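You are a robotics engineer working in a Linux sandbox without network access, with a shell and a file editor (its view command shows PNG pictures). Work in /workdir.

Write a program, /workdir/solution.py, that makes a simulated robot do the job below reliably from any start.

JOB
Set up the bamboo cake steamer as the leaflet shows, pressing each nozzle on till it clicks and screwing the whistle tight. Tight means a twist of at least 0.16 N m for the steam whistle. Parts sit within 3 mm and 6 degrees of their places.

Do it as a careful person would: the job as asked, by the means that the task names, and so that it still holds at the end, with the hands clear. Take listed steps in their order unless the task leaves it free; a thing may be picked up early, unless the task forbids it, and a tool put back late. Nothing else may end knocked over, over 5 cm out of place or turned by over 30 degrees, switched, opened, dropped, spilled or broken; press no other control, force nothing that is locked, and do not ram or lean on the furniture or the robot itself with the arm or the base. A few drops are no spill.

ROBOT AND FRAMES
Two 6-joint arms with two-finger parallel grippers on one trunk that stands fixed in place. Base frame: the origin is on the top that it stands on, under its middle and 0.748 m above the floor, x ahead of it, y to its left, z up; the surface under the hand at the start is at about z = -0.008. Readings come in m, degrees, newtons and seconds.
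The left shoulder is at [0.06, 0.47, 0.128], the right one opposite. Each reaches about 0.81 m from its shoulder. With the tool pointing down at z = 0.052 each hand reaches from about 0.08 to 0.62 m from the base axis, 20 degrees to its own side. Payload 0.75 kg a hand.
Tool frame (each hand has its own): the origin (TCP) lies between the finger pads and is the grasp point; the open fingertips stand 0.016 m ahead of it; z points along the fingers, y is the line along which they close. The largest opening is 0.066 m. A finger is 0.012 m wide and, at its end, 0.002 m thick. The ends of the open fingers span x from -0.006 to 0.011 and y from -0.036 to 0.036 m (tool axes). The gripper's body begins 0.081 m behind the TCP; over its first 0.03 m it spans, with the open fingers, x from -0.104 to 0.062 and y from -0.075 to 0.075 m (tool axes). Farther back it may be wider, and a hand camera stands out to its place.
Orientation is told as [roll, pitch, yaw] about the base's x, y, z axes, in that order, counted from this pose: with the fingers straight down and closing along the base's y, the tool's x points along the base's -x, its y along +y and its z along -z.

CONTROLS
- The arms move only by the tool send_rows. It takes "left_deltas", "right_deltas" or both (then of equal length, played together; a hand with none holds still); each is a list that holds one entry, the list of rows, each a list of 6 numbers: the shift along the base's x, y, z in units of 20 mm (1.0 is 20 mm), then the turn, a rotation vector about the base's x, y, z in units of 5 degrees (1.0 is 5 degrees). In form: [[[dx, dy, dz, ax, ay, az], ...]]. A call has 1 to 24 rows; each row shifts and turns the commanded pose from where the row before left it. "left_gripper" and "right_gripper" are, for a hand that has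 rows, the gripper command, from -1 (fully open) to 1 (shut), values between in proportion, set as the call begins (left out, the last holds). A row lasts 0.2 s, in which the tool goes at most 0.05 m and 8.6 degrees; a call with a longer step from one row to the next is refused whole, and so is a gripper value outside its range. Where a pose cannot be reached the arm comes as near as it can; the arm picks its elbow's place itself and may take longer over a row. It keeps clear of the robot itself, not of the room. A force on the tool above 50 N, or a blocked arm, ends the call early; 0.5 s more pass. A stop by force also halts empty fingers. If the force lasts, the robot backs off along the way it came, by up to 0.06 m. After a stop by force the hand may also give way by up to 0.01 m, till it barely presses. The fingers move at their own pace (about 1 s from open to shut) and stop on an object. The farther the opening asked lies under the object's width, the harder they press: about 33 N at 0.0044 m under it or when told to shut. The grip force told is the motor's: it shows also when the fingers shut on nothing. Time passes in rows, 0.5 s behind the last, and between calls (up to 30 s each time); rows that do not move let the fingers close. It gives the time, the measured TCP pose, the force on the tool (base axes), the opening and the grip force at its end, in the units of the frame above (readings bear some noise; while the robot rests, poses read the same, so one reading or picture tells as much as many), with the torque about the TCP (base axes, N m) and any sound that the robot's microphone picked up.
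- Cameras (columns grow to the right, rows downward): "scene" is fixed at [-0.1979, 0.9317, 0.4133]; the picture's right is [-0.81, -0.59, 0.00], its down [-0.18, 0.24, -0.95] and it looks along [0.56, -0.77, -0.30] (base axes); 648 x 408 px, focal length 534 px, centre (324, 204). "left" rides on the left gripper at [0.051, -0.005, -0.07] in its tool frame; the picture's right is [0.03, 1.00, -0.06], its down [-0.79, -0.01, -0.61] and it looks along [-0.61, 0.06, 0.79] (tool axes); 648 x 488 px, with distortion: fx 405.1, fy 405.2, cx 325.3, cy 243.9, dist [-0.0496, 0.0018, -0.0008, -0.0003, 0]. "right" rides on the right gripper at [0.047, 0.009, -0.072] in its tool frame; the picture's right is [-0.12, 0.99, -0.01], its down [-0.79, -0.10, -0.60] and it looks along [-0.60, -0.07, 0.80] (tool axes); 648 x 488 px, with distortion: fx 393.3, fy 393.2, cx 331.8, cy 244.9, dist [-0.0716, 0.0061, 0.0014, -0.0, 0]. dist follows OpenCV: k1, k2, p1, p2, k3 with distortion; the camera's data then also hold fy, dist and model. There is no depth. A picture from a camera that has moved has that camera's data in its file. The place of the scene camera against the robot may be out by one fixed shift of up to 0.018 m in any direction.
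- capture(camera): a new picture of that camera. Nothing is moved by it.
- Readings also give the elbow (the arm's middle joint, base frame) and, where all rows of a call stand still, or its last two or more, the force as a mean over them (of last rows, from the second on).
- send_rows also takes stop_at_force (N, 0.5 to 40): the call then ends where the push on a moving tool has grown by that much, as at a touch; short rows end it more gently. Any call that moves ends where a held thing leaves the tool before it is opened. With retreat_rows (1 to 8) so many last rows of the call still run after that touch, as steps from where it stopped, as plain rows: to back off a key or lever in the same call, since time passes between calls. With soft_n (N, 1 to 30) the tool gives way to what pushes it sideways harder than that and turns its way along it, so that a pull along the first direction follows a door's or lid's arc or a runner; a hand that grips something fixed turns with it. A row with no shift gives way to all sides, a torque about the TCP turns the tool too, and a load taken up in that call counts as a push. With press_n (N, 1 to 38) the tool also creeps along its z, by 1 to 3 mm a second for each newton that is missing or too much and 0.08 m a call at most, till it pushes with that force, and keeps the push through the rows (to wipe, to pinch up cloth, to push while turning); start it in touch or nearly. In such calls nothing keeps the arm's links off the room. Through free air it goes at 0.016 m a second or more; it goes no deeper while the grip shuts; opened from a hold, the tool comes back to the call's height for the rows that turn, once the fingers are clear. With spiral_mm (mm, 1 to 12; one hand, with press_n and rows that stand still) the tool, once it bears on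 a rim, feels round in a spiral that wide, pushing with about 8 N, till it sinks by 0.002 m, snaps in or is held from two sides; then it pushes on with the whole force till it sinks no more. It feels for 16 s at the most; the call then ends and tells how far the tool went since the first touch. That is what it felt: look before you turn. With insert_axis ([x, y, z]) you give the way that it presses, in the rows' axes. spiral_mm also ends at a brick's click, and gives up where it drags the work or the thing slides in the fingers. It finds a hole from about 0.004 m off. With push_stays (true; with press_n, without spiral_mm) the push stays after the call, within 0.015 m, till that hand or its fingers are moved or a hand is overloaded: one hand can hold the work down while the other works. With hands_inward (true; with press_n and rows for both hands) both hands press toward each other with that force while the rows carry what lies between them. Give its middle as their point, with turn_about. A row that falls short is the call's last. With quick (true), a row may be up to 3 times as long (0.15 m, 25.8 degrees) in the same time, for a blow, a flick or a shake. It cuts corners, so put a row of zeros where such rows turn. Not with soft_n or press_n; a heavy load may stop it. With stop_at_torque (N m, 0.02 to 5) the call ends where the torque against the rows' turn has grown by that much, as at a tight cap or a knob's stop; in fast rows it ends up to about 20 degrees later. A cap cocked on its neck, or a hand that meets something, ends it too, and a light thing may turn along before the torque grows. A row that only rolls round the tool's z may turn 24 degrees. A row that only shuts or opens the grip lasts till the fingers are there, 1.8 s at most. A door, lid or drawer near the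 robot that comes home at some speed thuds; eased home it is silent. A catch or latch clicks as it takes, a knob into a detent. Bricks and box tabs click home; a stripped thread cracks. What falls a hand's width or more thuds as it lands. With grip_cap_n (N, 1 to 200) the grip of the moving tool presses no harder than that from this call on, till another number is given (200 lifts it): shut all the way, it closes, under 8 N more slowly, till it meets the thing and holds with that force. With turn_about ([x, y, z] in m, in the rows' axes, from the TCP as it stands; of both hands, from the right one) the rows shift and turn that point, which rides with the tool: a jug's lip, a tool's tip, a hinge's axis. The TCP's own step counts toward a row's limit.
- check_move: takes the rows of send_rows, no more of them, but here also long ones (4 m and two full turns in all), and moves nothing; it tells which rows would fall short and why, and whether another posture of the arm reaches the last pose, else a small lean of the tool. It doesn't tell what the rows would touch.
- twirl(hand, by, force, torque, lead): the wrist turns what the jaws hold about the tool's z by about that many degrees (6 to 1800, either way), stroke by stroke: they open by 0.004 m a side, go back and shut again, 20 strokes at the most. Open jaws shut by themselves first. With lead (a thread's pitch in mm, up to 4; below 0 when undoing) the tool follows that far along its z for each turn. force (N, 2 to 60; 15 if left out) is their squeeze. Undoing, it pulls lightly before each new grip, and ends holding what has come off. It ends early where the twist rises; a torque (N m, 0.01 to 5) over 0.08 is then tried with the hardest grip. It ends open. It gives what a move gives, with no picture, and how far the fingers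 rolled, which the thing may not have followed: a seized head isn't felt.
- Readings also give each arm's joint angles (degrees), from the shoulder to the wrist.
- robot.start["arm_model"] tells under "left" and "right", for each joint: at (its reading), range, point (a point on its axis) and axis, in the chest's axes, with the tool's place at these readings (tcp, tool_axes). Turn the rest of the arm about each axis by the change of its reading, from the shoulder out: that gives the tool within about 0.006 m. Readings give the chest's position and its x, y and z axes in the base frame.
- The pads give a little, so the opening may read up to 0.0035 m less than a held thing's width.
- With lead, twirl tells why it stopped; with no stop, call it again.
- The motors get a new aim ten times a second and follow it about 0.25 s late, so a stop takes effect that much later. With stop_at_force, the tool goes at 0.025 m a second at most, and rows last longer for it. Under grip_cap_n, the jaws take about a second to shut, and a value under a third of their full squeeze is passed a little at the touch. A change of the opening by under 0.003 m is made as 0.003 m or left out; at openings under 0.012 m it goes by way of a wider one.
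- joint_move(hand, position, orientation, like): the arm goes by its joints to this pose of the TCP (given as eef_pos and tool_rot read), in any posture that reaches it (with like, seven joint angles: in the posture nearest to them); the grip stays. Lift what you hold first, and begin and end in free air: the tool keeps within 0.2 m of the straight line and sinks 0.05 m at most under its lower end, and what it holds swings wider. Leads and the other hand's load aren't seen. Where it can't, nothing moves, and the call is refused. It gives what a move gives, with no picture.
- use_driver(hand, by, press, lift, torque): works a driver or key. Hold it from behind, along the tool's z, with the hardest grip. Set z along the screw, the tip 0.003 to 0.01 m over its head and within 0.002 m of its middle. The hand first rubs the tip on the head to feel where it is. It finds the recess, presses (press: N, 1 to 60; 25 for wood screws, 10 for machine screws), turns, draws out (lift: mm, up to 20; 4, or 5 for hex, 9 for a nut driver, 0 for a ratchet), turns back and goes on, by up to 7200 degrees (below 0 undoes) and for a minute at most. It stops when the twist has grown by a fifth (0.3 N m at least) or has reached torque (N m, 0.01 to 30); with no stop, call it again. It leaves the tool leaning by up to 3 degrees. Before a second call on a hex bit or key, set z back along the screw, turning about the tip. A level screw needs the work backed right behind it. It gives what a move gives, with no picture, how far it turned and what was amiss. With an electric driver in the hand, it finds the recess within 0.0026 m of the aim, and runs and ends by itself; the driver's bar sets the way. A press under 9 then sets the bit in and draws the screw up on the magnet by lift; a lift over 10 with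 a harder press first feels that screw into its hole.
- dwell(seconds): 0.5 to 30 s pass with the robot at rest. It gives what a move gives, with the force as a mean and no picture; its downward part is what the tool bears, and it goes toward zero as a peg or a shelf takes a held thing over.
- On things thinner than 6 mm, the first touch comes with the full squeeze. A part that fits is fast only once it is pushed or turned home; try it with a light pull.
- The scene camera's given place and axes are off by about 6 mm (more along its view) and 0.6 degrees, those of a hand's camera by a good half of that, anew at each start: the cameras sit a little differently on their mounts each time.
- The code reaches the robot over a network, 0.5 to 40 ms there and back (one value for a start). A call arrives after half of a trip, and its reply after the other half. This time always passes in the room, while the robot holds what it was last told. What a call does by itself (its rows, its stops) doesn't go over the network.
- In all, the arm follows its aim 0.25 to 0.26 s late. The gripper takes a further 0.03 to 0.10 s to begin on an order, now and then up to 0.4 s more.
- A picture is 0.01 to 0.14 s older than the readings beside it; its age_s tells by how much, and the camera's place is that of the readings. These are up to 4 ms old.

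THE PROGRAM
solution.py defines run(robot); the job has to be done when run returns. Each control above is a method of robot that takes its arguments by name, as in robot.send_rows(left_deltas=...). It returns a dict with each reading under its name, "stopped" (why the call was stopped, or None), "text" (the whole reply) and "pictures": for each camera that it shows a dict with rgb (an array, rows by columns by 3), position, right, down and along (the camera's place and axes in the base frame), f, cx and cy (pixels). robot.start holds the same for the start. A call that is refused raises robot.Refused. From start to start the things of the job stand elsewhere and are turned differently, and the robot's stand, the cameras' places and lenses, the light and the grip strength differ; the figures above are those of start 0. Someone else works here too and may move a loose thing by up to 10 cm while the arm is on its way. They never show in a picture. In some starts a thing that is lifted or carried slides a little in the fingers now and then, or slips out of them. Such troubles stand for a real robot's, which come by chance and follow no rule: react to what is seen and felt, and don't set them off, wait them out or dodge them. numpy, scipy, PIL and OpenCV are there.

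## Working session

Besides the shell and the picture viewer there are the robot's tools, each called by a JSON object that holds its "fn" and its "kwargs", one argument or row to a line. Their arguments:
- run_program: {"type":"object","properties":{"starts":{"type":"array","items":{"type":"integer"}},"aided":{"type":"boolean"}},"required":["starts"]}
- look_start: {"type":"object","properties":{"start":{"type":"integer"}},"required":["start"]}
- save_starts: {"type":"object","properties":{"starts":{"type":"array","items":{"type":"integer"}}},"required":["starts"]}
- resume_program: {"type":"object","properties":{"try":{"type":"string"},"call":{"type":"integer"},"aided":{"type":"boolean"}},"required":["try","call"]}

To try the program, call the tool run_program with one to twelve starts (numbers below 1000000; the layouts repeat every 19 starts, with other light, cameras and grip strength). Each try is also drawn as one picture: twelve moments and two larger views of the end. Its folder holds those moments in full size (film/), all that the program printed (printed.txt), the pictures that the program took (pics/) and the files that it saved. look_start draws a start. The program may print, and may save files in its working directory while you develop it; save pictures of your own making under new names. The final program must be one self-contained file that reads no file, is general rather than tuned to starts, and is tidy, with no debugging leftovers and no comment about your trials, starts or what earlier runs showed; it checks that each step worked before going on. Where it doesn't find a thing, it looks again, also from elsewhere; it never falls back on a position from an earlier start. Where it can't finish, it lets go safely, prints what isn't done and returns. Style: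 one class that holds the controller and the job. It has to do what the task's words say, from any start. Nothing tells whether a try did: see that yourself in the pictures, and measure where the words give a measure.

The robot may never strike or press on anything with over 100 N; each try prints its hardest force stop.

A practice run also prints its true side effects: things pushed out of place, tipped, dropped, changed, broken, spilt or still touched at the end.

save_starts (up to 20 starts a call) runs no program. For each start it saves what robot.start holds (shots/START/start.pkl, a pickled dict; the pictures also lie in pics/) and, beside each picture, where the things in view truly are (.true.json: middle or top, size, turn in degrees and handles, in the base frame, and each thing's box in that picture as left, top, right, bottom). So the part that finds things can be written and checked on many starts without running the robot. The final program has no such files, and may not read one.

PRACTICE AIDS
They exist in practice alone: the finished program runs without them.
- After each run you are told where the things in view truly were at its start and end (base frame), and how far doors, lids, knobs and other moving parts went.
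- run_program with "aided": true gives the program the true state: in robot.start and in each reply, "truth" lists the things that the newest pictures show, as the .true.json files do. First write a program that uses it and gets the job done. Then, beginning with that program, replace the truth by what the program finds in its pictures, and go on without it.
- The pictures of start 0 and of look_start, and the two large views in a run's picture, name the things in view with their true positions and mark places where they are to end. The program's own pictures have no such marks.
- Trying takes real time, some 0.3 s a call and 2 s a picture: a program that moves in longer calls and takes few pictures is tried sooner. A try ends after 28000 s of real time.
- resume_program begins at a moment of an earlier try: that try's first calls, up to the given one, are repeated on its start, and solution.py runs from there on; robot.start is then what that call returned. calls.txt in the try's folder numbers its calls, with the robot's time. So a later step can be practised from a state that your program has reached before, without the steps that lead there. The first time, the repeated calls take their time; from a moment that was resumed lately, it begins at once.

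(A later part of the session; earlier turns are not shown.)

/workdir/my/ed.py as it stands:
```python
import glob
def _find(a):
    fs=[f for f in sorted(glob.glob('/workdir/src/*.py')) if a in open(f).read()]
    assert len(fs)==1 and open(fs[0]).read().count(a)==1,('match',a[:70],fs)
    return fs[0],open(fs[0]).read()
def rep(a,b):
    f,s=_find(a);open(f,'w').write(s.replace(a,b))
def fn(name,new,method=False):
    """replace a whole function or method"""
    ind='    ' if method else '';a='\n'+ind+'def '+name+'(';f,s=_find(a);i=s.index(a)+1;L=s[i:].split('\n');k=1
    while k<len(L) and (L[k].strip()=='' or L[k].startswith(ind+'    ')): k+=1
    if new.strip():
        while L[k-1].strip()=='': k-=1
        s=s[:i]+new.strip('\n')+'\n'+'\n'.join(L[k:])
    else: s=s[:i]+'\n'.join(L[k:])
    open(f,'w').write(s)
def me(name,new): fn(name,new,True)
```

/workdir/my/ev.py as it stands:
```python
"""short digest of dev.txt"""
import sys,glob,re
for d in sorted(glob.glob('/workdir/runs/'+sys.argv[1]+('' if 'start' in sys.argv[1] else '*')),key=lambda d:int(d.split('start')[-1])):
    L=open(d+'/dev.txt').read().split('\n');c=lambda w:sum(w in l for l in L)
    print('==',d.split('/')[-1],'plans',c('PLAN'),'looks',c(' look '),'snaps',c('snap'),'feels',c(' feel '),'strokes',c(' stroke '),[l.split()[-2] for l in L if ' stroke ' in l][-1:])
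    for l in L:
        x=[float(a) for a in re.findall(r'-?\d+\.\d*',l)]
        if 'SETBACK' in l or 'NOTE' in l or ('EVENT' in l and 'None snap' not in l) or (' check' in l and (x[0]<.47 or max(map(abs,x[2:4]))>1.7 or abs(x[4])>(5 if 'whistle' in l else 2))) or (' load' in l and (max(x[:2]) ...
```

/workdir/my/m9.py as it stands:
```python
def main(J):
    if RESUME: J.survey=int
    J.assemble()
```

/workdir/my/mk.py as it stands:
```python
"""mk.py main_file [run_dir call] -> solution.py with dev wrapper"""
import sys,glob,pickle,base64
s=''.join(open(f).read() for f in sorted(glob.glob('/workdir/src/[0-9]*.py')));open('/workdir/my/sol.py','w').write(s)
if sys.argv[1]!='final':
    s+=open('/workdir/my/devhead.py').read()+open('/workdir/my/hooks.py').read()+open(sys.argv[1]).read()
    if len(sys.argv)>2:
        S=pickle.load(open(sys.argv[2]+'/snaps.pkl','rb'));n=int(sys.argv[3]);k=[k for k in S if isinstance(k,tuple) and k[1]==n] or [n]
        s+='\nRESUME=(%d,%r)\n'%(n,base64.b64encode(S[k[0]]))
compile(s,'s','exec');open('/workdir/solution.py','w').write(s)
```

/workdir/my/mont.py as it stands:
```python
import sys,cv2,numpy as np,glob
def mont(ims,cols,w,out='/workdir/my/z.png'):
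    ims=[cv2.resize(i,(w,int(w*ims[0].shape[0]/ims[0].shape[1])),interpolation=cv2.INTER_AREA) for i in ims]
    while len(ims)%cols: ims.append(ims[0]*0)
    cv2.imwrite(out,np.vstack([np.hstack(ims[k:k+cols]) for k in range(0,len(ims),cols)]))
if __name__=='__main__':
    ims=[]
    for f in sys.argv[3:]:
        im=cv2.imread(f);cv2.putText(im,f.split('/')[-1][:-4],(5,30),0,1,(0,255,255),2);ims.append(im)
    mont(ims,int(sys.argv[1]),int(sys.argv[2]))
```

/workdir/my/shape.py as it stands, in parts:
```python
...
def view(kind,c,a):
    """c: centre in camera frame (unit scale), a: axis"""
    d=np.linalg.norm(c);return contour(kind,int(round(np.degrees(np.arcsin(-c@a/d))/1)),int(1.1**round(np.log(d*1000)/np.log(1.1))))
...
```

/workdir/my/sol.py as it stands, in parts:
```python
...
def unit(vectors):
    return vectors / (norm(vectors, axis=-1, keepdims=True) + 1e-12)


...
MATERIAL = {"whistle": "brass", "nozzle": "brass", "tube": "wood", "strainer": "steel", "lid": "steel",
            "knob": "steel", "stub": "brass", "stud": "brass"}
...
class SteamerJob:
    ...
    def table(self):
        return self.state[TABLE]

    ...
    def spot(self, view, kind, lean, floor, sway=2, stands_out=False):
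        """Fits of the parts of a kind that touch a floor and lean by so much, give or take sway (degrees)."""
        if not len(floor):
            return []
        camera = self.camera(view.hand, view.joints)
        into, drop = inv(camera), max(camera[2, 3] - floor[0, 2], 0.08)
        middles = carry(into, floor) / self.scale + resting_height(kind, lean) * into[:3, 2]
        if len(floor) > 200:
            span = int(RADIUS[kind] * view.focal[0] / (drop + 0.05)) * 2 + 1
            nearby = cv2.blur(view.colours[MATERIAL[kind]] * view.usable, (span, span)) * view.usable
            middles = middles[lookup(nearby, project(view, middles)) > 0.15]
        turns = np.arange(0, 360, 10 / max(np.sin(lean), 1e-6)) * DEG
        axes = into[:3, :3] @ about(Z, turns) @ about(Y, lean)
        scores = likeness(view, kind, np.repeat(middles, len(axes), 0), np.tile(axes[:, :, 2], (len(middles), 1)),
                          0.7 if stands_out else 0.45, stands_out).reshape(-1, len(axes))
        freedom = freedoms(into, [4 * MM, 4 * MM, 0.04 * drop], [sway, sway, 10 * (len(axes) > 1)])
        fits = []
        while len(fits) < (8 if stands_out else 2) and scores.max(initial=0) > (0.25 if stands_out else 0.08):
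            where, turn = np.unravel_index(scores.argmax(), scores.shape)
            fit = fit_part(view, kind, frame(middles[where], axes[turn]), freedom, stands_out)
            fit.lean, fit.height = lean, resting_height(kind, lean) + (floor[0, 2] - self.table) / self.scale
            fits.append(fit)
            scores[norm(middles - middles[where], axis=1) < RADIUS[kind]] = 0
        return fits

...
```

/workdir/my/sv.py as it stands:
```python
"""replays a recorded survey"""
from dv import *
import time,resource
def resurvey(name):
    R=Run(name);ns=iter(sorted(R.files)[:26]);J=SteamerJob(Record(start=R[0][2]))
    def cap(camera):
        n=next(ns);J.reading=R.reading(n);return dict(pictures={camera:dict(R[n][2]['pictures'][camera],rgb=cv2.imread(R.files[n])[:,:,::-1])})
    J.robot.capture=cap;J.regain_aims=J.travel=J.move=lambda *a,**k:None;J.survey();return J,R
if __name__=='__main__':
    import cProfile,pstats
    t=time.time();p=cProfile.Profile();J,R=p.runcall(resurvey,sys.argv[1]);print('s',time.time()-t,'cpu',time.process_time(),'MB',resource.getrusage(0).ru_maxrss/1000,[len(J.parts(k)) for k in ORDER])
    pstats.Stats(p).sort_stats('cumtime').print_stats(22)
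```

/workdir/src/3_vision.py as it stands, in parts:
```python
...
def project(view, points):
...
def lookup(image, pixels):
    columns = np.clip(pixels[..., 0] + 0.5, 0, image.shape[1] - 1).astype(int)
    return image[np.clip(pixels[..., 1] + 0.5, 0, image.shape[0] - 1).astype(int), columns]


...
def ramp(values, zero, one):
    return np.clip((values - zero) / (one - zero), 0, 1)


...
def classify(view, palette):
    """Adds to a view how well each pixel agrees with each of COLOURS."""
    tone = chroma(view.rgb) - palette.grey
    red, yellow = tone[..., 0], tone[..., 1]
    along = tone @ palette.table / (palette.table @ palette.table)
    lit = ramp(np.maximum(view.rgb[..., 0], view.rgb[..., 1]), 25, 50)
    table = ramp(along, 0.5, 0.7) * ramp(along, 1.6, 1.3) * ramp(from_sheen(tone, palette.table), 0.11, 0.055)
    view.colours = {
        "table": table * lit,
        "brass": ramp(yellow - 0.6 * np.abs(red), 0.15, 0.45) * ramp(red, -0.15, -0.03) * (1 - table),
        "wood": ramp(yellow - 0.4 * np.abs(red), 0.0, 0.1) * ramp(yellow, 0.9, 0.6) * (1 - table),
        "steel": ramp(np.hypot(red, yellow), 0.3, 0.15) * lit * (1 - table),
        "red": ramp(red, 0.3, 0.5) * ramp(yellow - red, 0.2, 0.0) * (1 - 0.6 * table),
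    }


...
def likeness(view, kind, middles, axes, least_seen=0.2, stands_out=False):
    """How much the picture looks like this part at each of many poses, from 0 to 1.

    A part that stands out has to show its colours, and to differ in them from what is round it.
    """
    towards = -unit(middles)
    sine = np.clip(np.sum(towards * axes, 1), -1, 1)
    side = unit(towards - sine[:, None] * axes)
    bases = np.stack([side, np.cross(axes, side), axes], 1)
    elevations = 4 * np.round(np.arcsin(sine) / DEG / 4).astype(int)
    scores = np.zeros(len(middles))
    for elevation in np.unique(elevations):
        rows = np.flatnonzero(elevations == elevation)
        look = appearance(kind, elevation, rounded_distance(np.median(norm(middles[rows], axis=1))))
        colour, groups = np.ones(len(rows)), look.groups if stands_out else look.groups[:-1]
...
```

View /workdir/my/z.png

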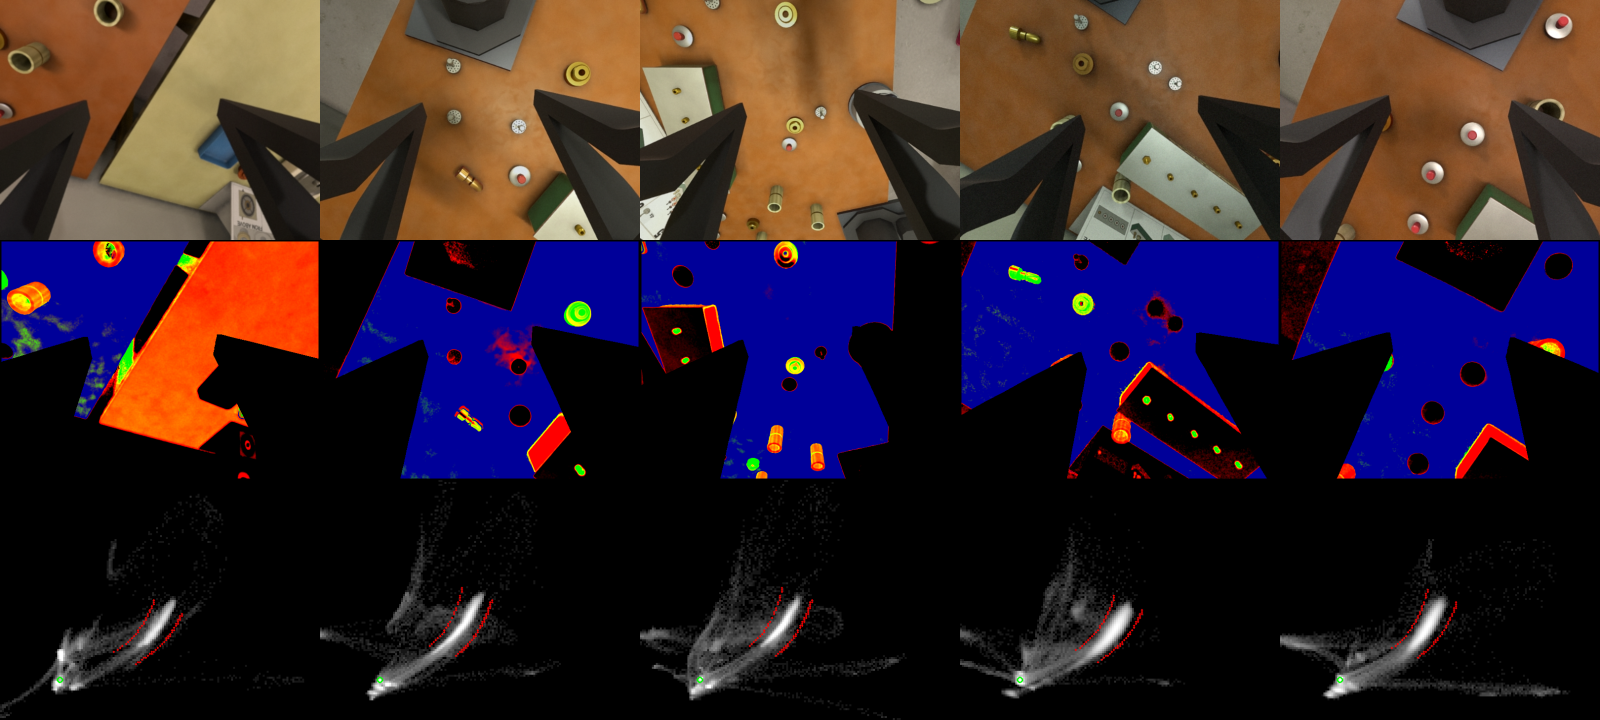

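```bash
cd /workdir/my; cat > e9.py <<'EOF'
from ed import *
rep('''    along = tone @ palette.table / (palette.table @ palette.table)
''','''    along = red / palette.table[0]
''')
rep('ramp(along, 0.5, 0.7) * ramp(along, 1.6, 1.3)','ramp(along, 0.5, 0.7) * ramp(along, 1.6, 1.35)')
rep('''    towards = -unit(middles)
    sine =''','''    if len(middles) > 20000:
        halves = zip(np.array_split(middles, 2), np.array_split(axes, 2))
        return np.concatenate([likeness(view, kind, *half, least_seen, stands_out) for half in halves])
    towards = -unit(middles)
    sine =''')
rep('''            nearby = cv2.blur(view.colours[MATERIAL[kind]] * view.usable, (span, span)) * view.usable
            middles = middles[lookup(nearby, project(view, middles)) > 0.15]
''','''            for sign, least in ((view.colours[MATERIAL[kind]], 0.15), (norm(view.field, axis=-1), 0.05)):
                nearby = cv2.blur(sign * view.usable, (span, span)) * view.usable
                middles = middles[lookup(nearby, project(view, middles)) > least]
''')
EOF
python e9.py; cd ..; python my/mk.py my/m9.py; python my/sv2.py 030_start114 024_start18 022_start4 023_start13 030_start115 030_start112
```

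```text
114 14444 w 425 (old 520) dfront 4 dwall 3  41s 205MB
18 14444 w 420 (old 495) dfront 4 dwall 6  37s 208MB
4 14444 w 395 (old 405) dfront 5 dwall 6 true w 396; margins l -2 r 1 front -5 yaw -3 31s 242MB
13 14444 w 395 (old 420) dfront 5 dwall 6 true w 390; margins l 0 r 5 front 2 yaw 1 40s 239MB
115 14444 w 460 (old 585) dfront 4 dwall 5  29s 245MB
112 14444 w 430 (old 435) dfront 5 dwall 5 true w 424; margins l 14 r -8 front -3 yaw -0 21s 256MB
```

```bash
cd /workdir; timeout 570 python my/sv2.py | cut -c1-130
```

```text
0 14444 w 425 (old 430) dfront 4 dwall 4 true w 424; margins l -4 r 5 front 1 yaw 1 25s 211MB
3 14444 w 440 (old 435) dfront 4 dwall 4  28s 212MB
8 14444 w 415 (old 415) dfront 4 dwall 5 true w 410; margins l 6 r -1 front -2 yaw 0 27s 231MB
1 14444 w 455 (old 455) dfront 5 dwall 5  25s 236MB
2 14444 w 435 (old 440) dfront 6 dwall 5  27s 247MB
4 14444 w 395 (old 405) dfront 5 dwall 6 true w 396; margins l -2 r 1 front -5 yaw -3 29s 260MB
6 14444 w 410 (old 410) dfront 4 dwall 4  26s 278MB
10 14444 w 450 (old 450) dfront 5 dwall 6 true w 450; margins l -5 r 5 front -1 yaw -0 26s 274MB
11 14444 w 415 (old 415) dfront 4 dwall 3  25s 292MB
12 14444 w 405 (old 410) dfront 4 dwall 4 true w 401; margins l 2 r 2 front 5 yaw -1 32s 289MB
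13 14444 w 395 (old 420) dfront 5 dwall 6 true w 390; margins l 0 r 5 front 2 yaw 1 38s 292MB
14 14444 w 415 (old 415) dfront 5 dwall 4  24s 290MB
9 14444 w 440 (old 440) dfront 5 dwall 5  33s 290MB
15 14444 w 410 (old 410) dfront 6 dwall 6  27s 292MB
16 14444 w 420 (old 420) dfront 5 dwall 7  26s 292MB
17 14444 w 430 (old 430) dfront 5 dwall 7  22s 291MB
18 14444 w 420 (old 495) dfront 4 dwall 6  34s 300MB
5 14444 w 415 (old 420) dfront 5 dwall 5  31s 292MB
7 14444 w 435 (old 440) dfront 4 dwall 4  23s 311MB
101 14444 w 410 (old 415) dfront 4 dwall 4  27s 340MB
102 14444 w 440 (old 440) dfront 4 dwall 3  23s 320MB
103 14444 w 415 (old 415) dfront 4 dwall 4  26s 340MB
104 14444 w 435 (old 435) dfront 5 dwall 5  29s 360MB
105 14444 w 455 (old 455) dfront 6 dwall 5 true w 450; margins l 1 r 4 front -3 yaw -0 25s 355MB
106 14444 w 415 (old 415) dfront 4 dwall 4  25s 360MB
107 14444 w 400 (old 405) dfront 4 dwall 4  27s 355MB
108 14444 w 395 (old 400) dfront 5 dwall 5  22s 360MB
112 14444 w 430 (old 435) dfront 5 dwall 5 true w 424; margins l 14 r -8 front -3 yaw -0 20s 355MB
114 14444 w 425 (old 520) dfront 4 dwall 3  38s 360MB
115 14444 w 460 (old 585) dfront 4 dwall 5  27s 355MB
118 14444 w 395 (old 400) dfront 10 dwall 5 true w 396; margins l -3 r 2 front -6 yaw -4 22s 355MB
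```

{"fn": "run_program", "kwargs": {
  "starts": [114,115,109,110,111],
  "aided": true
}}

```text
start 114: the program ran to its end; ended at 1407 s after 849 calls; force stops 0; side effects: none; picture: runs/031_start114/film.png
truly, at the start (base frame, m): cake boiler middle [0.419, -0.066, 0.036], turned 72.0 degrees; bamboo tube middle [0.463, 0.397, 0.025], turned 150.0 degrees; tube strainer middle [0.195, -0.468, 0.013], turned -14.0 degrees; tube lid middle [0.556, 0.25, 0.006], turned -112.0 degrees; bamboo tube middle [0.229, 0.316, 0.025], turned -1.0 degrees; tube strainer middle [0.263, -0.311, 0.013], turned -42.0 degrees; tube lid middle [0.353, -0.275, 0.006], turned -45.0 degrees; bamboo tube middle [0.325, 0.199, 0.025], turned -71.0 degrees; tube strainer middle [0.287, -0.435, 0.013], turned 30.0 degrees; tube lid middle [0.627, 0.334, 0.006], turned 144.0 degrees; bamboo tube middle [0.335, 0.511, 0.025], turned -152.0 degrees; tube strainer middle [0.123, -0.02, 0.013], turned 17.0 degrees; tube lid middle [0.229, 0.046, 0.006], turned -167.0 degrees; steam nozzle middle [0.195, -0.005, 0.003], turned -177.0 degrees; steam nozzle middle [0.134, -0.243, 0.003], turned 115.0 degrees; steam nozzle middle [0.463, 0.32, 0.003], turned 30.0 degrees
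truly, at the end (base frame, m): cake boiler middle [0.419, -0.066, 0.036], turned 72.0 degrees; bamboo tube middle [0.422, -0.058, 0.108], turned 84.0 degrees; tube lid middle [0.422, -0.057, 0.148], turned -170.0 degrees; bamboo tube middle [0.402, -0.118, 0.108], turned -36.0 degrees; tube lid middle [0.382, -0.178, 0.148], turned 78.0 degrees; bamboo tube middle [0.382, -0.179, 0.108], turned -110.0 degrees; tube lid middle [0.443, 0.002, 0.148], turned 111.0 degrees; bamboo tube middle [0.442, 0.002, 0.108], turned 148.0 degrees; tube lid middle [0.403, -0.117, 0.148], turned 169.0 degrees; steam nozzle middle [0.421, -0.058, 0.075], turned 158.0 degrees; steam nozzle middle [0.401, -0.119, 0.075], turned 88.0 degrees; steam nozzle middle [0.441, 0.003, 0.075], turned -71.0 degrees; steam nozzle middle [0.381, -0.179, 0.075], turned 6.0 degrees; steam whistle middle [0.46, 0.059, 0.098], turned -68.0 degrees
trying again: the whistle isn't where it was
trying again: no whistle is to be seen
trying again: the whistle isn't where it was
trying again: the hand doesn't come to rest at the whistle
the whistle is tightened to 0.70 N m
the steamer is set up
calls 849 MB 266 cpu 166

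start 115: the program ran to its end; ended at 837 s after 563 calls; force stops 0; side effects: none; picture: runs/031_start115/film.png
truly, at the start (base frame, m): cake boiler middle [0.395, -0.026, 0.044], turned -93.0 degrees; bamboo tube middle [0.638, 0.284, 0.033], turned 55.0 degrees; tube lid middle [0.325, 0.225, 0.011], turned 46.0 degrees; bamboo tube middle [0.264, 0.309, 0.033], turned 157.0 degrees; tube strainer middle [0.151, 0.072, 0.019], turned -143.0 degrees; tube lid middle [0.286, -0.427, 0.011], turned -109.0 degrees; bamboo tube middle [0.339, -0.353, 0.033], turned -107.0 degrees; tube strainer middle [0.454, 0.457, 0.019], turned -155.0 degrees; tube lid middle [0.284, 0.043, 0.011], turned 28.0 degrees; bamboo tube middle [0.268, -0.343, 0.033], turned 106.0 degrees; tube strainer middle [0.55, -0.338, 0.019], turned -65.0 degrees; tube lid middle [0.196, 0.004, 0.011], turned -125.0 degrees; steam nozzle middle [0.23, -0.094, 0.008], turned -73.0 degrees; steam nozzle middle [0.162, -0.218, 0.008], turned -57.0 degrees; steam nozzle middle [0.438, -0.353, 0.008], turned -43.0 degrees; steam nozzle middle [0.324, -0.578, 0.008], turned -18.0 degrees
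truly, at the end (base frame, m): cake boiler middle [0.396, -0.026, 0.044], turned -93.0 degrees; bamboo tube middle [0.399, 0.035, 0.125], turned 32.0 degrees; tube lid middle [0.403, 0.106, 0.17], turned 28.0 degrees; bamboo tube middle [0.403, 0.106, 0.125], turned 150.0 degrees; tube lid middle [0.393, -0.106, 0.17], turned -72.0 degrees; bamboo tube middle [0.392, -0.107, 0.125], turned -79.0 degrees; tube lid middle [0.4, 0.035, 0.17], turned 14.0 degrees; bamboo tube middle [0.396, -0.035, 0.126], turned 128.0 degrees; tube lid middle [0.396, -0.035, 0.17], turned -116.0 degrees; steam nozzle middle [0.402, 0.107, 0.088], turned -47.0 degrees; steam nozzle middle [0.399, 0.036, 0.088], turned -46.0 degrees; steam nozzle middle [0.395, -0.036, 0.089], turned -4.0 degrees; steam nozzle middle [0.392, -0.107, 0.088], turned 55.0 degrees; steam whistle middle [0.388, -0.173, 0.114], turned -39.0 degrees
the whistle is tightened to 0.42 N m
trying again: the lid isn't where it was
the steamer is set up
calls 563 MB 232 cpu 93

start 109: the program ran to its end; ended at 891 s after 576 calls; force stops 0; side effects: none; picture: runs/031_start109/film.png
truly, at the start (base frame, m): cake boiler middle [0.184, 0.156, 0.034], turned 11.0 degrees; bamboo tube middle [0.313, -0.382, 0.024], turned 112.0 degrees; tube strainer middle [0.247, -0.093, 0.011], turned 55.0 degrees; tube lid middle [0.266, 0.575, 0.004], turned -127.0 degrees; bamboo tube middle [0.43, 0.479, 0.024], turned -175.0 degrees; tube strainer middle [-0.009, -0.327, 0.011], turned 161.0 degrees; tube lid middle [0.201, -0.412, 0.004], turned -164.0 degrees; bamboo tube middle [0.378, 0.376, 0.024], turned 63.0 degrees; tube strainer middle [0.371, -0.305, 0.011], turned -107.0 degrees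; tube lid middle [0.125, -0.217, 0.004], turned 7.0 degrees; bamboo tube middle [0.324, 0.453, 0.024], turned 2.0 degrees; tube strainer middle [0.119, 0.287, 0.011], turned 157.0 degrees; tube lid middle [0.126, -0.082, 0.004], turned -116.0 degrees; steam nozzle middle [0.155, 0.339, 0.002], turned -79.0 degrees; steam nozzle middle [-0.087, -0.055, 0.002], turned 54.0 degrees; steam nozzle middle [0.24, -0.042, 0.002], turned 176.0 degrees
truly, at the end (base frame, m): cake boiler middle [0.185, 0.156, 0.034], turned 11.0 degrees; bamboo tube middle [0.067, 0.134, 0.107], turned -162.0 degrees; tube lid middle [0.256, 0.169, 0.147], turned 146.0 degrees; bamboo tube middle [0.257, 0.17, 0.107], turned 126.0 degrees; tube lid middle [0.067, 0.134, 0.147], turned 126.0 degrees; bamboo tube middle [0.13, 0.146, 0.107], turned 29.0 degrees; tube lid middle [0.13, 0.146, 0.147], turned 169.0 degrees; bamboo tube middle [0.194, 0.158, 0.107], turned -53.0 degrees; tube lid middle [0.193, 0.158, 0.147], turned -102.0 degrees; steam nozzle middle [0.256, 0.17, 0.074], turned -28.0 degrees; steam nozzle middle [0.067, 0.133, 0.074], turned 176.0 degrees; steam nozzle middle [0.13, 0.146, 0.074], turned 171.0 degrees; steam nozzle middle [0.193, 0.158, 0.074], turned 61.0 degrees; steam whistle middle [0.315, 0.181, 0.097], turned -140.0 degrees
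the whistle is tightened to 1.00 N m
the steamer is set up
calls 576 MB 229 cpu 109

start 110: the program ran to its end; ended at 885 s after 587 calls; force stops 0; side effects: none; picture: runs/031_start110/film.png
truly, at the start (base frame, m): cake boiler middle [0.238, 0.068, 0.041], turned -12.0 degrees; bamboo tube middle [0.417, 0.375, 0.031], turned -86.0 degrees; tube strainer middle [0.147, -0.17, 0.019], turned 36.0 degrees; tube lid middle [0.683, -0.094, 0.011], turned 96.0 degrees; bamboo tube middle [0.352, -0.171, 0.031], turned 170.0 degrees; tube strainer middle [0.392, -0.094, 0.019], turned -169.0 degrees; tube lid middle [0.228, 0.318, 0.011], turned -132.0 degrees; bamboo tube middle [0.258, 0.397, 0.031], turned -86.0 degrees; tube strainer middle [0.427, 0.532, 0.019], turned -155.0 degrees; tube lid middle [0.25, 0.565, 0.011], turned 66.0 degrees; bamboo tube middle [0.327, 0.45, 0.031], turned -157.0 degrees; tube strainer middle [0.58, -0.299, 0.019], turned 180.0 degrees; tube lid middle [0.348, 0.292, 0.011], turned -107.0 degrees; steam nozzle middle [0.41, -0.221, 0.009], turned 65.0 degrees; steam nozzle middle [0.31, -0.401, 0.009], turned 134.0 degrees; steam whistle middle [0.56, -0.139, 0.009], turned -34.0 degrees
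truly, at the end (base frame, m): cake boiler middle [0.236, 0.066, 0.041], turned -12.0 degrees; bamboo tube middle [0.244, 0.064, 0.114], turned -93.0 degrees; tube lid middle [0.306, 0.052, 0.154], turned 112.0 degrees; bamboo tube middle [0.307, 0.051, 0.114], turned -172.0 degrees; tube lid middle [0.182, 0.078, 0.154], turned -165.0 degrees; bamboo tube middle [0.181, 0.077, 0.114], turned -138.0 degrees; tube lid middle [0.12, 0.092, 0.154], turned -37.0 degrees; bamboo tube middle [0.12, 0.091, 0.114], turned 124.0 degrees; tube lid middle [0.245, 0.064, 0.154], turned -143.0 degrees; steam nozzle middle [0.245, 0.064, 0.081], turned 142.0 degrees; steam nozzle middle [0.119, 0.091, 0.081], turned -75.0 degrees; steam nozzle middle [0.182, 0.078, 0.081], turned -7.0 degrees; steam nozzle middle [0.307, 0.051, 0.081], turned 172.0 degrees; steam whistle middle [0.365, 0.038, 0.104], turned 175.0 degrees
the whistle is tightened to 0.54 N m
the steamer is set up
calls 587 MB 243 cpu 112

start 111: the program ran to its end; ended at 801 s after 525 calls; force stops 0; side effects: none; picture: runs/031_start111/film.png
truly, at the start (base frame, m): cake boiler middle [0.398, 0.043, 0.041], turned 88.0 degrees; bamboo tube middle [0.264, -0.335, 0.031], turned -107.0 degrees; tube strainer middle [0.373, 0.464, 0.019], turned 82.0 degrees; tube lid middle [0.251, 0.118, 0.012], turned 109.0 degrees; bamboo tube middle [0.558, 0.291, 0.031], turned 62.0 degrees; tube strainer middle [0.5, 0.389, 0.019], turned -112.0 degrees; tube lid middle [0.217, -0.204, 0.012], turned 134.0 degrees; bamboo tube middle [0.271, -0.118, 0.031], turned 179.0 degrees; bamboo tube middle [0.411, 0.346, 0.031], turned -166.0 degrees; tube strainer middle [0.302, 0.239, 0.019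], turned 29.0 degrees; tube lid middle [0.554, -0.335, 0.012], turned -20.0 degrees; steam nozzle middle [0.423, -0.231, 0.01], turned 125.0 degrees; steam nozzle middle [0.13, -0.096, 0.01], turned 169.0 degrees; steam nozzle middle [0.413, 0.242, 0.01], turned 179.0 degrees; steam whistle middle [0.447, -0.475, 0.009], turned -49.0 degrees; leaflet middle [0.591, -0.01, 0.129], turned -94.0 degrees
truly, at the end (base frame, m): cake boiler middle [0.398, 0.044, 0.041], turned 88.0 degrees; bamboo tube middle [0.395, -0.072, 0.111], turned -94.0 degrees; tube lid middle [0.401, 0.114, 0.15], turned 127.0 degrees; bamboo tube middle [0.399, 0.052, 0.111], turned 31.0 degrees; tube lid middle [0.399, 0.053, 0.15], turned 92.0 degrees; bamboo tube middle [0.397, -0.009, 0.111], turned 173.0 degrees; tube lid middle [0.395, -0.071, 0.15], turned -172.0 degrees; bamboo tube middle [0.401, 0.114, 0.111], turned 176.0 degrees; tube lid middle [0.397, -0.01, 0.15], turned 12.0 degrees; steam nozzle middle [0.396, -0.01, 0.079], turned 147.0 degrees; steam nozzle middle [0.398, 0.052, 0.079], turned 77.0 degrees; steam nozzle middle [0.4, 0.114, 0.079], turned -24.0 degrees; steam whistle middle [0.403, 0.171, 0.102], turned -23.0 degrees
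the whistle is tightened to 0.44 N m
the steamer is set up
calls 525 MB 228 cpu 95
```

```bash
cd /workdir; cat my/hooks.py | head -80; head -c 5000 runs/031_start114/dev.txt; python my/ev.py 031_start114 | head -60
```

```text
def hook(name,after):
    f=getattr(SteamerJob,name)
    def w(J,*a,**k):
        pre=after(J,*a,**k);next(pre);r=f(J,*a,**k)
        try: pre.send(r)
        except StopIteration: pass
        return r
    setattr(SteamerJob,name,w)
_U=np.repeat([MM,DEG],3)
_LV=[];_FITS=[];_fp=fit_part
def fit_part(*a,**k):
    f=_fp(*a,**k);_FITS[:]=_FITS[-1:]+[f];return f
def _plan(J,part,st):
    t=_tm.time();r=yield
    note('PLAN',part.kind,(J.state[part.slot]*[1000,1000,1/DEG]).astype(int),round(part.lean/DEG),'st',st,r.hand[0],'tilt %.0f'%(np.arccos(-r.pick[2,2].clip(-1,1))/DEG),*(('via',(r.by_way_of.place[:2,3]*1000).astype(int),round(r.by_way_of.lean/DEG)) if r.by_way_of else ()))
def _note_load(J,v,load):
    g=load.grasp;r=yield;note(' load m%.2f %.2f'%tuple(f.merit for f in _FITS),twist_between(g,load.grasp)/_U,'w %.1f/%.1f'%(v.opening*1000,load.width*1000),'tilt %.0f'%(np.arccos(-J.tool(v.hand)[2,2].clip(-1,1))/DEG))
def _look(J,h,*a,**k):
    b=J.state[J.boiler.slot];v=yield;_LV[:]=[v];note('  look',h[0],(J.state[J.boiler.slot]-b)*[1000,1000,1/DEG] if v.boiler_seen else '-',' '.join(p.kind[:3] for p in v.parts),[len(J.parts(k))-len(J.lacking(k)) for k in ORDER])
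def _command(J,c,**k):
    yield;r=J.reading
    if r['stopped'] or r.get('heard'): note(' EVENT',r['stopped'],r.get('heard'))
def _lower(J,h,*a,**k):
    r=yield;note(' lower %.1f F'%(r*1000),J.reading[h+'_contact_force'])
def _feel_round(J,h,size):
    yield;note(' feel',size)
def _turn_whistle(J,h,arc,hold):
    r=yield;note(' stroke',5*len(arc)-5,r)
def _height_in_place(J,v,k,st):
    _FITS.clear();r=yield
    if not _FITS: note(' straight above')
    elif r is not None or k in J.stacks[st]: f=_FITS[-1];note(' check',k,'ok' if r is not None else 'NOTE','m%.2f q%.2f'%(f.merit,f.quality),twist_between(J.seat(f.kind,st),J.from_view(v,f.pose))/_U)
def _supply(J,k):
    _R.snap('supply');yield
def _fit(J,h,st):
    _R.snap('fit');yield
    if J.stacks[st][-1]=='nozzle': J.height_in_place(_LV[0],'nozzle',st)
for _n in'plan note_load look command lower height_in_place feel_round turn_whistle supply fit'.split(): hook(_n,globals()['_'+_n])
_si=Setback.__init__
def _init(s,*a): note('SETBACK',*a);_si(s,*a)
Setback.__init__=_init
def txt(J):
    t=[l for l in J.reading['text'].split('\n') if not l.startswith(('left_','right_','chest','time_s','truth'))];note('TEXT',' | '.join(t)[:700])
[58] PLAN whistle [ 392 -364   67] 96 st 4 r tilt 1 via [ 240 -219] 96
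[60]   look r - whi str [0, 0, 0, 0, 0]
[69]  load m0.50 0.49 [-0.1 -0.2 -0.   0.   0.4  0.1] w 25.7/26.3 tilt 1
[69]   look r -  [-1, 0, 0, 0, 0]
[74]  lower -0.0 F [-1.8, -0.3, 11.7]
[77]   look r - noz whi lid [0, 0, 0, 0, 0]
[77] PLAN whistle [ 238 -219   88] 96 st 4 l tilt 46 via [225 200] 0
[81]   look l -  [0, 0, 0, 0, 0]
[81] SETBACK the whistle isn't where it was
[85]   look r [-0.1 -0.  -0. ] noz lid [-1, 0, 0, 0, 0]
[87]   look r [ 0.1 -0.1 -0. ] noz noz lid lid [-1, 0, 0, 0, 0]
[89]   look r [-0. -0.  0.] noz lid str str str [-1, 0, 0, 0, 0]
[92]   look l -  [-1, 0, 0, 0, 0]
[94]   look l - lid [-1, 0, 0, 0, 0]
[97]   look r - noz [-1, 0, 0, 0, 0]
[100]   look r - noz noz str [-1, 0, 0, 0, 0]
[103]   look l -  [-1, 0, 0, 0, 0]
[106]   look r - str str [-1, 0, 0, 0, 0]
[108]   look r - noz [-1, 0, 0, 0, 0]
[112]   look l [ 0.2 -0.1 -0. ] tub lid lid [-1, 0, 0, 0, 0]
[115]   look l - tub noz [-1, 0, 0, 0, 0]
[118]   look l - tub lid [-1, 0, 0, 0, 0]
[120]   look l - tub [-1, 0, 0, 0, 0]
[124]   look r [-0. -0. -0.] noz lid str str [-1, 0, 0, 0, 0]
[126]   look r - str [-1, 0, 0, 0, 0]
[128]   look r - str [-1, 0, 0, 0, 0]
[131]   look r [ 0.2  0.  -0. ] lid [-1, 0, 0, 0, 0]
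[135]   look r - noz [-1, 0, 0, 0, 0]
[138]   look l - tub [-1, 0, 0, 0, 0]
[140]   look l -  [-1, 0, 0, 0, 0]
[142]   look l - noz tub lid [-1, 0, 0, 0, 0]
[145]   look r [-0.  0. -0.] lid [-1, 0, 0, 0, 0]
[148]   look l - str [-1, 0, 0, 0, 0]
[148] SETBACK no whistle is to be seen
[151]   look l - tub tub [-1, 0, 0, 0, 0]
[154]   look r - noz [-1, 0, 0, 0, 0]
[156]   look r -  [-1, 0, 0, 0, 0]
[159]   look l -  [-1, 0, 0, 0, 0]
[162]   look r [-0.  0. -0.] lid str [-1, 0, 0, 0, 0]
[164]   look r - str [-1, 0, 0, 0, 0]
[167]   look l - tub lid [-1, 0, 0, 0, 0]
[170]   look r -  [-1, 0, 0, 0, 0]
[173]   look l -  [-1, 0, 0, 0, 0]
[177]   look r [0.1 0.  0. ] noz lid [-1, 0, 0, 0, 0]
[181]   look l -  [-1, 0, 0, 0, 0]
[183]   look l -  [-1, 0, 0, 0, 0]
[187]   look r - noz str [-1, 0, 0, 0, 0]
[189]   look r - noz str whi [0, 0, 0, 0, 0]
[189] PLAN whistle [ 239 -220   88] 96 st 4 l tilt 41 via [ 60 230] 0
[193]   look l - whi [0, 0, 0, 0, 0]
[202]  load m0.53 0.30 [-0.4 -0.  -0.2  0.   0.1  0. ] w 16.8/18.0 tilt 55
[202]   look l -  [-1, 0, 0, 0, 0]
[206]  lower 1.2 F [-0.8, 1.2, 1.4]
[209]   look l -  [-1, 0, 0, 0, 0]
[209] SETBACK the whistle isn't where it was
[211]   look l - lid whi [0, 0, 0, 0, 0]
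[211] PLAN whistle [ 61 228   1] 0 st 4 l tilt 10
[213]   look l - whi [0, 0, 0, 0, 0]
[222]  load m0.53 0.52 [-0.3  0.3 -0.2  0.1  0.1 -0. ] w 25.4/26.3 tilt 10
[222]   look l [ 0.  0. -0.]  [-1, 0, 0, 0, 0]
[230]  lower 6.8 F [-1.2, 4.1, 6.0]
[231]  feel 1
[233]  lower 6.5 F [-1.9, 3.1, 3.9]
[234]  feel 1.4
[240]  lower -0.1 F [-2.2, 4.4, 4.3]
[243]   look l [-0.1 -0.1 -0.2]  [0, 0, 0, 0, 0]
[243]  check whistle ok m0.51 q0.71 [0.2 0.4 2.6 0.3 0.3 0. ]
[245]   look l [ 0.2 -0.2 -0. ]  [0, 0, 0, 0, 0]
[255]  stroke 140 None
[264]  stroke 140 None
[273]  stroke 140 None
[283]  stroke 140 None
[292]  stroke 140 None
[296] SETBACK the hand doesn't come to rest at the whistle
[300]   look l [-0.1  0.1  0.1]  [0, 0, 0, 0, 0]
[310]  stroke 35 None
[319]  stroke 145 None
[328]  stroke 145 None
[332]  stroke 145 0.7005153274894628
[335]   look l [0.2 0.1 0.3]  [0, 0, 0, 0, 0]
[335]  check whistle ok m0.47 q0.63 [-0.2  0.1 -0.1 -0.2  0.3 -0. ]
[335] PLAN nozzle [ 612 -344    0] 0 st 0 r tilt 10
[338]   look r - noz [0, 0, 0, 0, 0]
[347]  load m0.68 0.68 [ 0.4  0.   0.1 -0.  -0.   0. ] w 27.3/28.7 tilt 10
[347]   look r [ 0.1  0.1 -0.1]  [0, -1, 0, 0, 0]
[352]  lower 1.5 F [2.3, 0.0, 5.2]
[355]  EVENT None snap
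[360]   look r [-0.1  0.1  0. ] lid [0, 0, 0, 0, 0]
[360]  check nozzle ok m0.77 q0.75 [-0.3 -0.4  1.6  0.1  0.1 -0. ]
[360] PLAN nozzle [ 133 -244    0] 0 st 1 r tilt 0
[362]   look r - noz [0, 0, 0, 0, 0]
[371]  load m0.69 0.69 [-0.3  0.  -0.2 -0.   0.1 -0. ] w 27.3/28.7 tilt 0
[371]   look r [ 0.1  0.1 -0. ]  [0, -1, 0, 0, 0]
[379]  lower 3.6 F [-0.5, -3.3, 1.9]
[380]  feel 1
[384]  lower 0.5 F [-2.7, -2.5, 6.3]
[389]  EVENT None snap
[394]   look r [0.  0.2 0.1]  [0, 0, 0, 0, 0]
[394]  check nozzle ok m0.72 q0.74 [-0.2 -0.3  1.1  0.   0.1 -0. ]
[394] PLAN nozzle [196  -5   0] 0 st 2 r tilt 0
[396]   look r - noz lid str [0, 0, 0, 0, 0]
[405]  load m0.72 0.72 [-0.1  0.  -0.1 -0.   0.1  0. ] w 27.3/28.7 tilt 0
[405]   look r [0.1 0.2 0. ]  [0, -1, 0, 0, 0]
[414]  lower -0.0 F [-4.0, -4.2, -6.0]
[418]  EVENT None snap
[423]   look r [-0.  -0.  -0.1]  [0, 0, 0, 0, 0]
[423]  check nozzle ok m0.72 q0.73 [-0.3 -0.3  1.1 -0.1  0.3 -0. ]
[423] PLAN nozzle [466 316   0] 0 st 3 l tilt 15
[426]   look l - noz [0, 0, 0, 0, 0]
[435]  load m0.73 0.73 [-0.5  0.2 -0.3 -0.   0.   0. ] w 27.7/28.7 tilt 14
[435]   look l [-0.  -0.  -0.1]  [0, -1, 0, 0, 0]
[442]  lower 4.3 F [1.1, -0.6, -0.8]
[443]  feel 1
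[447]  load m0.73 0.73 [-0.   0.   0.   0.   0.3 -0. ] w 27.7/28.7 tilt == 031_start114 plans 24 looks 119 snaps 4 feels 6 strokes 9 ['145']
[81] SETBACK the whistle isn't where it was
[148] SETBACK no whistle is to be seen
[209] SETBACK the whistle isn't where it was
[296] SETBACK the hand doesn't come to rest at the whistle
[648] check strainer NOTE m0.26 q0.31 [-1.5 -0.1 0.6 -0.1 0.2 -0. ]
```

```bash
cd /workdir; cat my/dv.py; cat my/m9.py
```

```text
import sys,pickle,glob,zlib,os;sys.path.insert(0,'/workdir/my')
from sol import *
from mont import mont
np.set_printoptions(suppress=True,linewidth=220,precision=1)
class Run:
    def __init__(s,name):
        s.d=sorted(glob.glob('/workdir/runs/'+name+('' if 'start' in name else '*')))[0];s.log=pickle.load(open(s.d+'/log.pkl','rb'))
        s.n0=len(open(s.d+'/calls.txt').readlines())-len(s.log)+1
        fs=sorted(glob.glob(s.d+'/pics/*.png'),key=lambda f:int(f.split('/')[-1].split('_')[0]));cs=[i+s.n0 for i,l in enumerate(s.log) if l[0]=='capture']
        s.files=dict(zip(cs[::-1],fs[::-1]));s.snaps=None
    def __getitem__(s,n): return s.log[n-s.n0]
    def reading(s,n):
        while 'left_eef_pos' not in s[n][2]: n-=1
        return s[n][2]
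    def job(s,n):
        """the job as it stood just before capture n; its robot gives that picture"""
        s.snaps=s.snaps or pickle.load(open(s.d+'/snaps.pkl','rb'));h=s[n][1]['camera']
        J=SteamerJob(Record(start=s.reading(n),capture=lambda camera:dict(pictures={h:dict(s[n][2]['pictures'][h],rgb=cv2.imread(s.files[n])[:,:,::-1])})))
        d=pickle.loads(zlib.decompress(s.snaps[n-1]));J.__dict__.update(d);J.unseen=J.unseen.astype(float);return J,h
def label(im,t): im=im.copy();cv2.putText(im,str(t),(5,30),0,1,(0,255,255),2);return im
def dots(im,v,P,col=(255,255,0),r=1):
    for u in project(v,P):
        if abs(u).max()<2000: cv2.circle(im,tuple(np.round(u).astype(int)),r,col,-1)
if __name__=='__main__':
    R=Run(sys.argv[2])
    if sys.argv[1]=='p': mont([label(cv2.imread(R.files[int(n)]),n) for n in sys.argv[5:]],int(sys.argv[3]),int(sys.argv[4]))
    if sys.argv[1]=='o':
        ims=[]
        for n in map(int,sys.argv[5:]):
            J,h=R.job(n);v=J.look(h);im=label(cv2.imread(R.files[n]),n);P=J.to_view(v,J.pose_of(J.boiler));dots(im,v,carry(P,boiler_edges(J.stacks,inv(P)[:3,3])[0]),(255,0,255))
            for k,P in [(p.kind,J.pose_of(p)) for p in J.parts()]+([(J.held[h].kind,J.tool(h)@J.held[h].grasp)] if J.held[h] else []):
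                P=J.to_view(v,P);dots(im,v,carry(P,round_edges(k,inv(P)[:3,3])[0]))
            ims.append(im)
        mont(ims,int(sys.argv[3]),int(sys.argv[4]))
    if sys.argv[1]=='t':
        J=SteamerJob(Record(start=None))
        for i in range(max(int(sys.argv[3]),R.n0+1),min(int(sys.argv[4])+1,R.n0+len(R.log))):
            n,k,r,d=R[i]
            if n=='capture': print(i,'capture');continue
            h=k.get('hand') or ('left' if 'left_deltas' in k else 'right');J.reading=r;J.state=d['state'];T=J.tool(h)
            aim=R[i+1][3]['aim'][h] if i+1<R.n0+len(R.log) else None
            print(i,'/'.join([x for x in d['stack'] if x not in('move','send','glide')][-2:]),h[0],carry(T,PAD)[0]*1000,'y%.0f'%(heading(T[:3,1])/DEG-90),'F',np.array(r[h+'_contact_force']).round().astype(int),'T',r[h+'_torque'][2],'w%.1f'%(J.opening(h)*1000),int(r[h+'_finger_force']),('lead %s'%((aim-J.joints(h))/DEG).round(1) if aim is not None and 'l' in sys.argv[5:] else ''),{a:b for a,b in r.items() if not a.startswith(('left','right','chest','time_s','text','pictures','truth','stops so')) and b} or '')
def snap(R,tag,n=None):
    S=pickle.load(open(R.d+'/snaps.pkl','rb'));k=[k for k in S if isinstance(k,tuple) and k[0]==tag and n in(None,k[1])][-1]
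    J=SteamerJob(Record(start=R.reading(k[1])));J.__dict__.update(pickle.loads(zlib.decompress(S[k])));J.unseen=J.unseen.astype(float);return J
def drawmap(J,k=600):
    im=np.zeros((int(1.0*k),int(1.5*k),3),np.uint8);px=lambda p:(int((.75-p[1])*k),int((.85-p[0])*k))
    P=np.insert(CELLS,2,J.table+.005,-1);f=J.free_space(P)
    for c,b,g in zip(CELLS.reshape(-1,2),J.bare.ravel(),f.ravel()):
        if b or g<0: cv2.circle(im,px(c),2,(160,160,160) if g<0 else (40,60,110),-1)
    for p in J.loose:
        Q=J.pose_of(p);cv2.putText(im,'%s%.1f'%(p.kind[0],p.credit),px(Q[:3,3]),0,.5,(0,255,255),1);cv2.line(im,px(Q[:3,3]),px(Q[:3,3]+.04*Q[:3,2]),(0,255,0),2)
    cv2.circle(im,px(J.seat('stud',STUD)[:3,3]),4,(0,0,255),-1)
    return im
def main(J):
    if RESUME: J.survey=int
    J.assemble()
```

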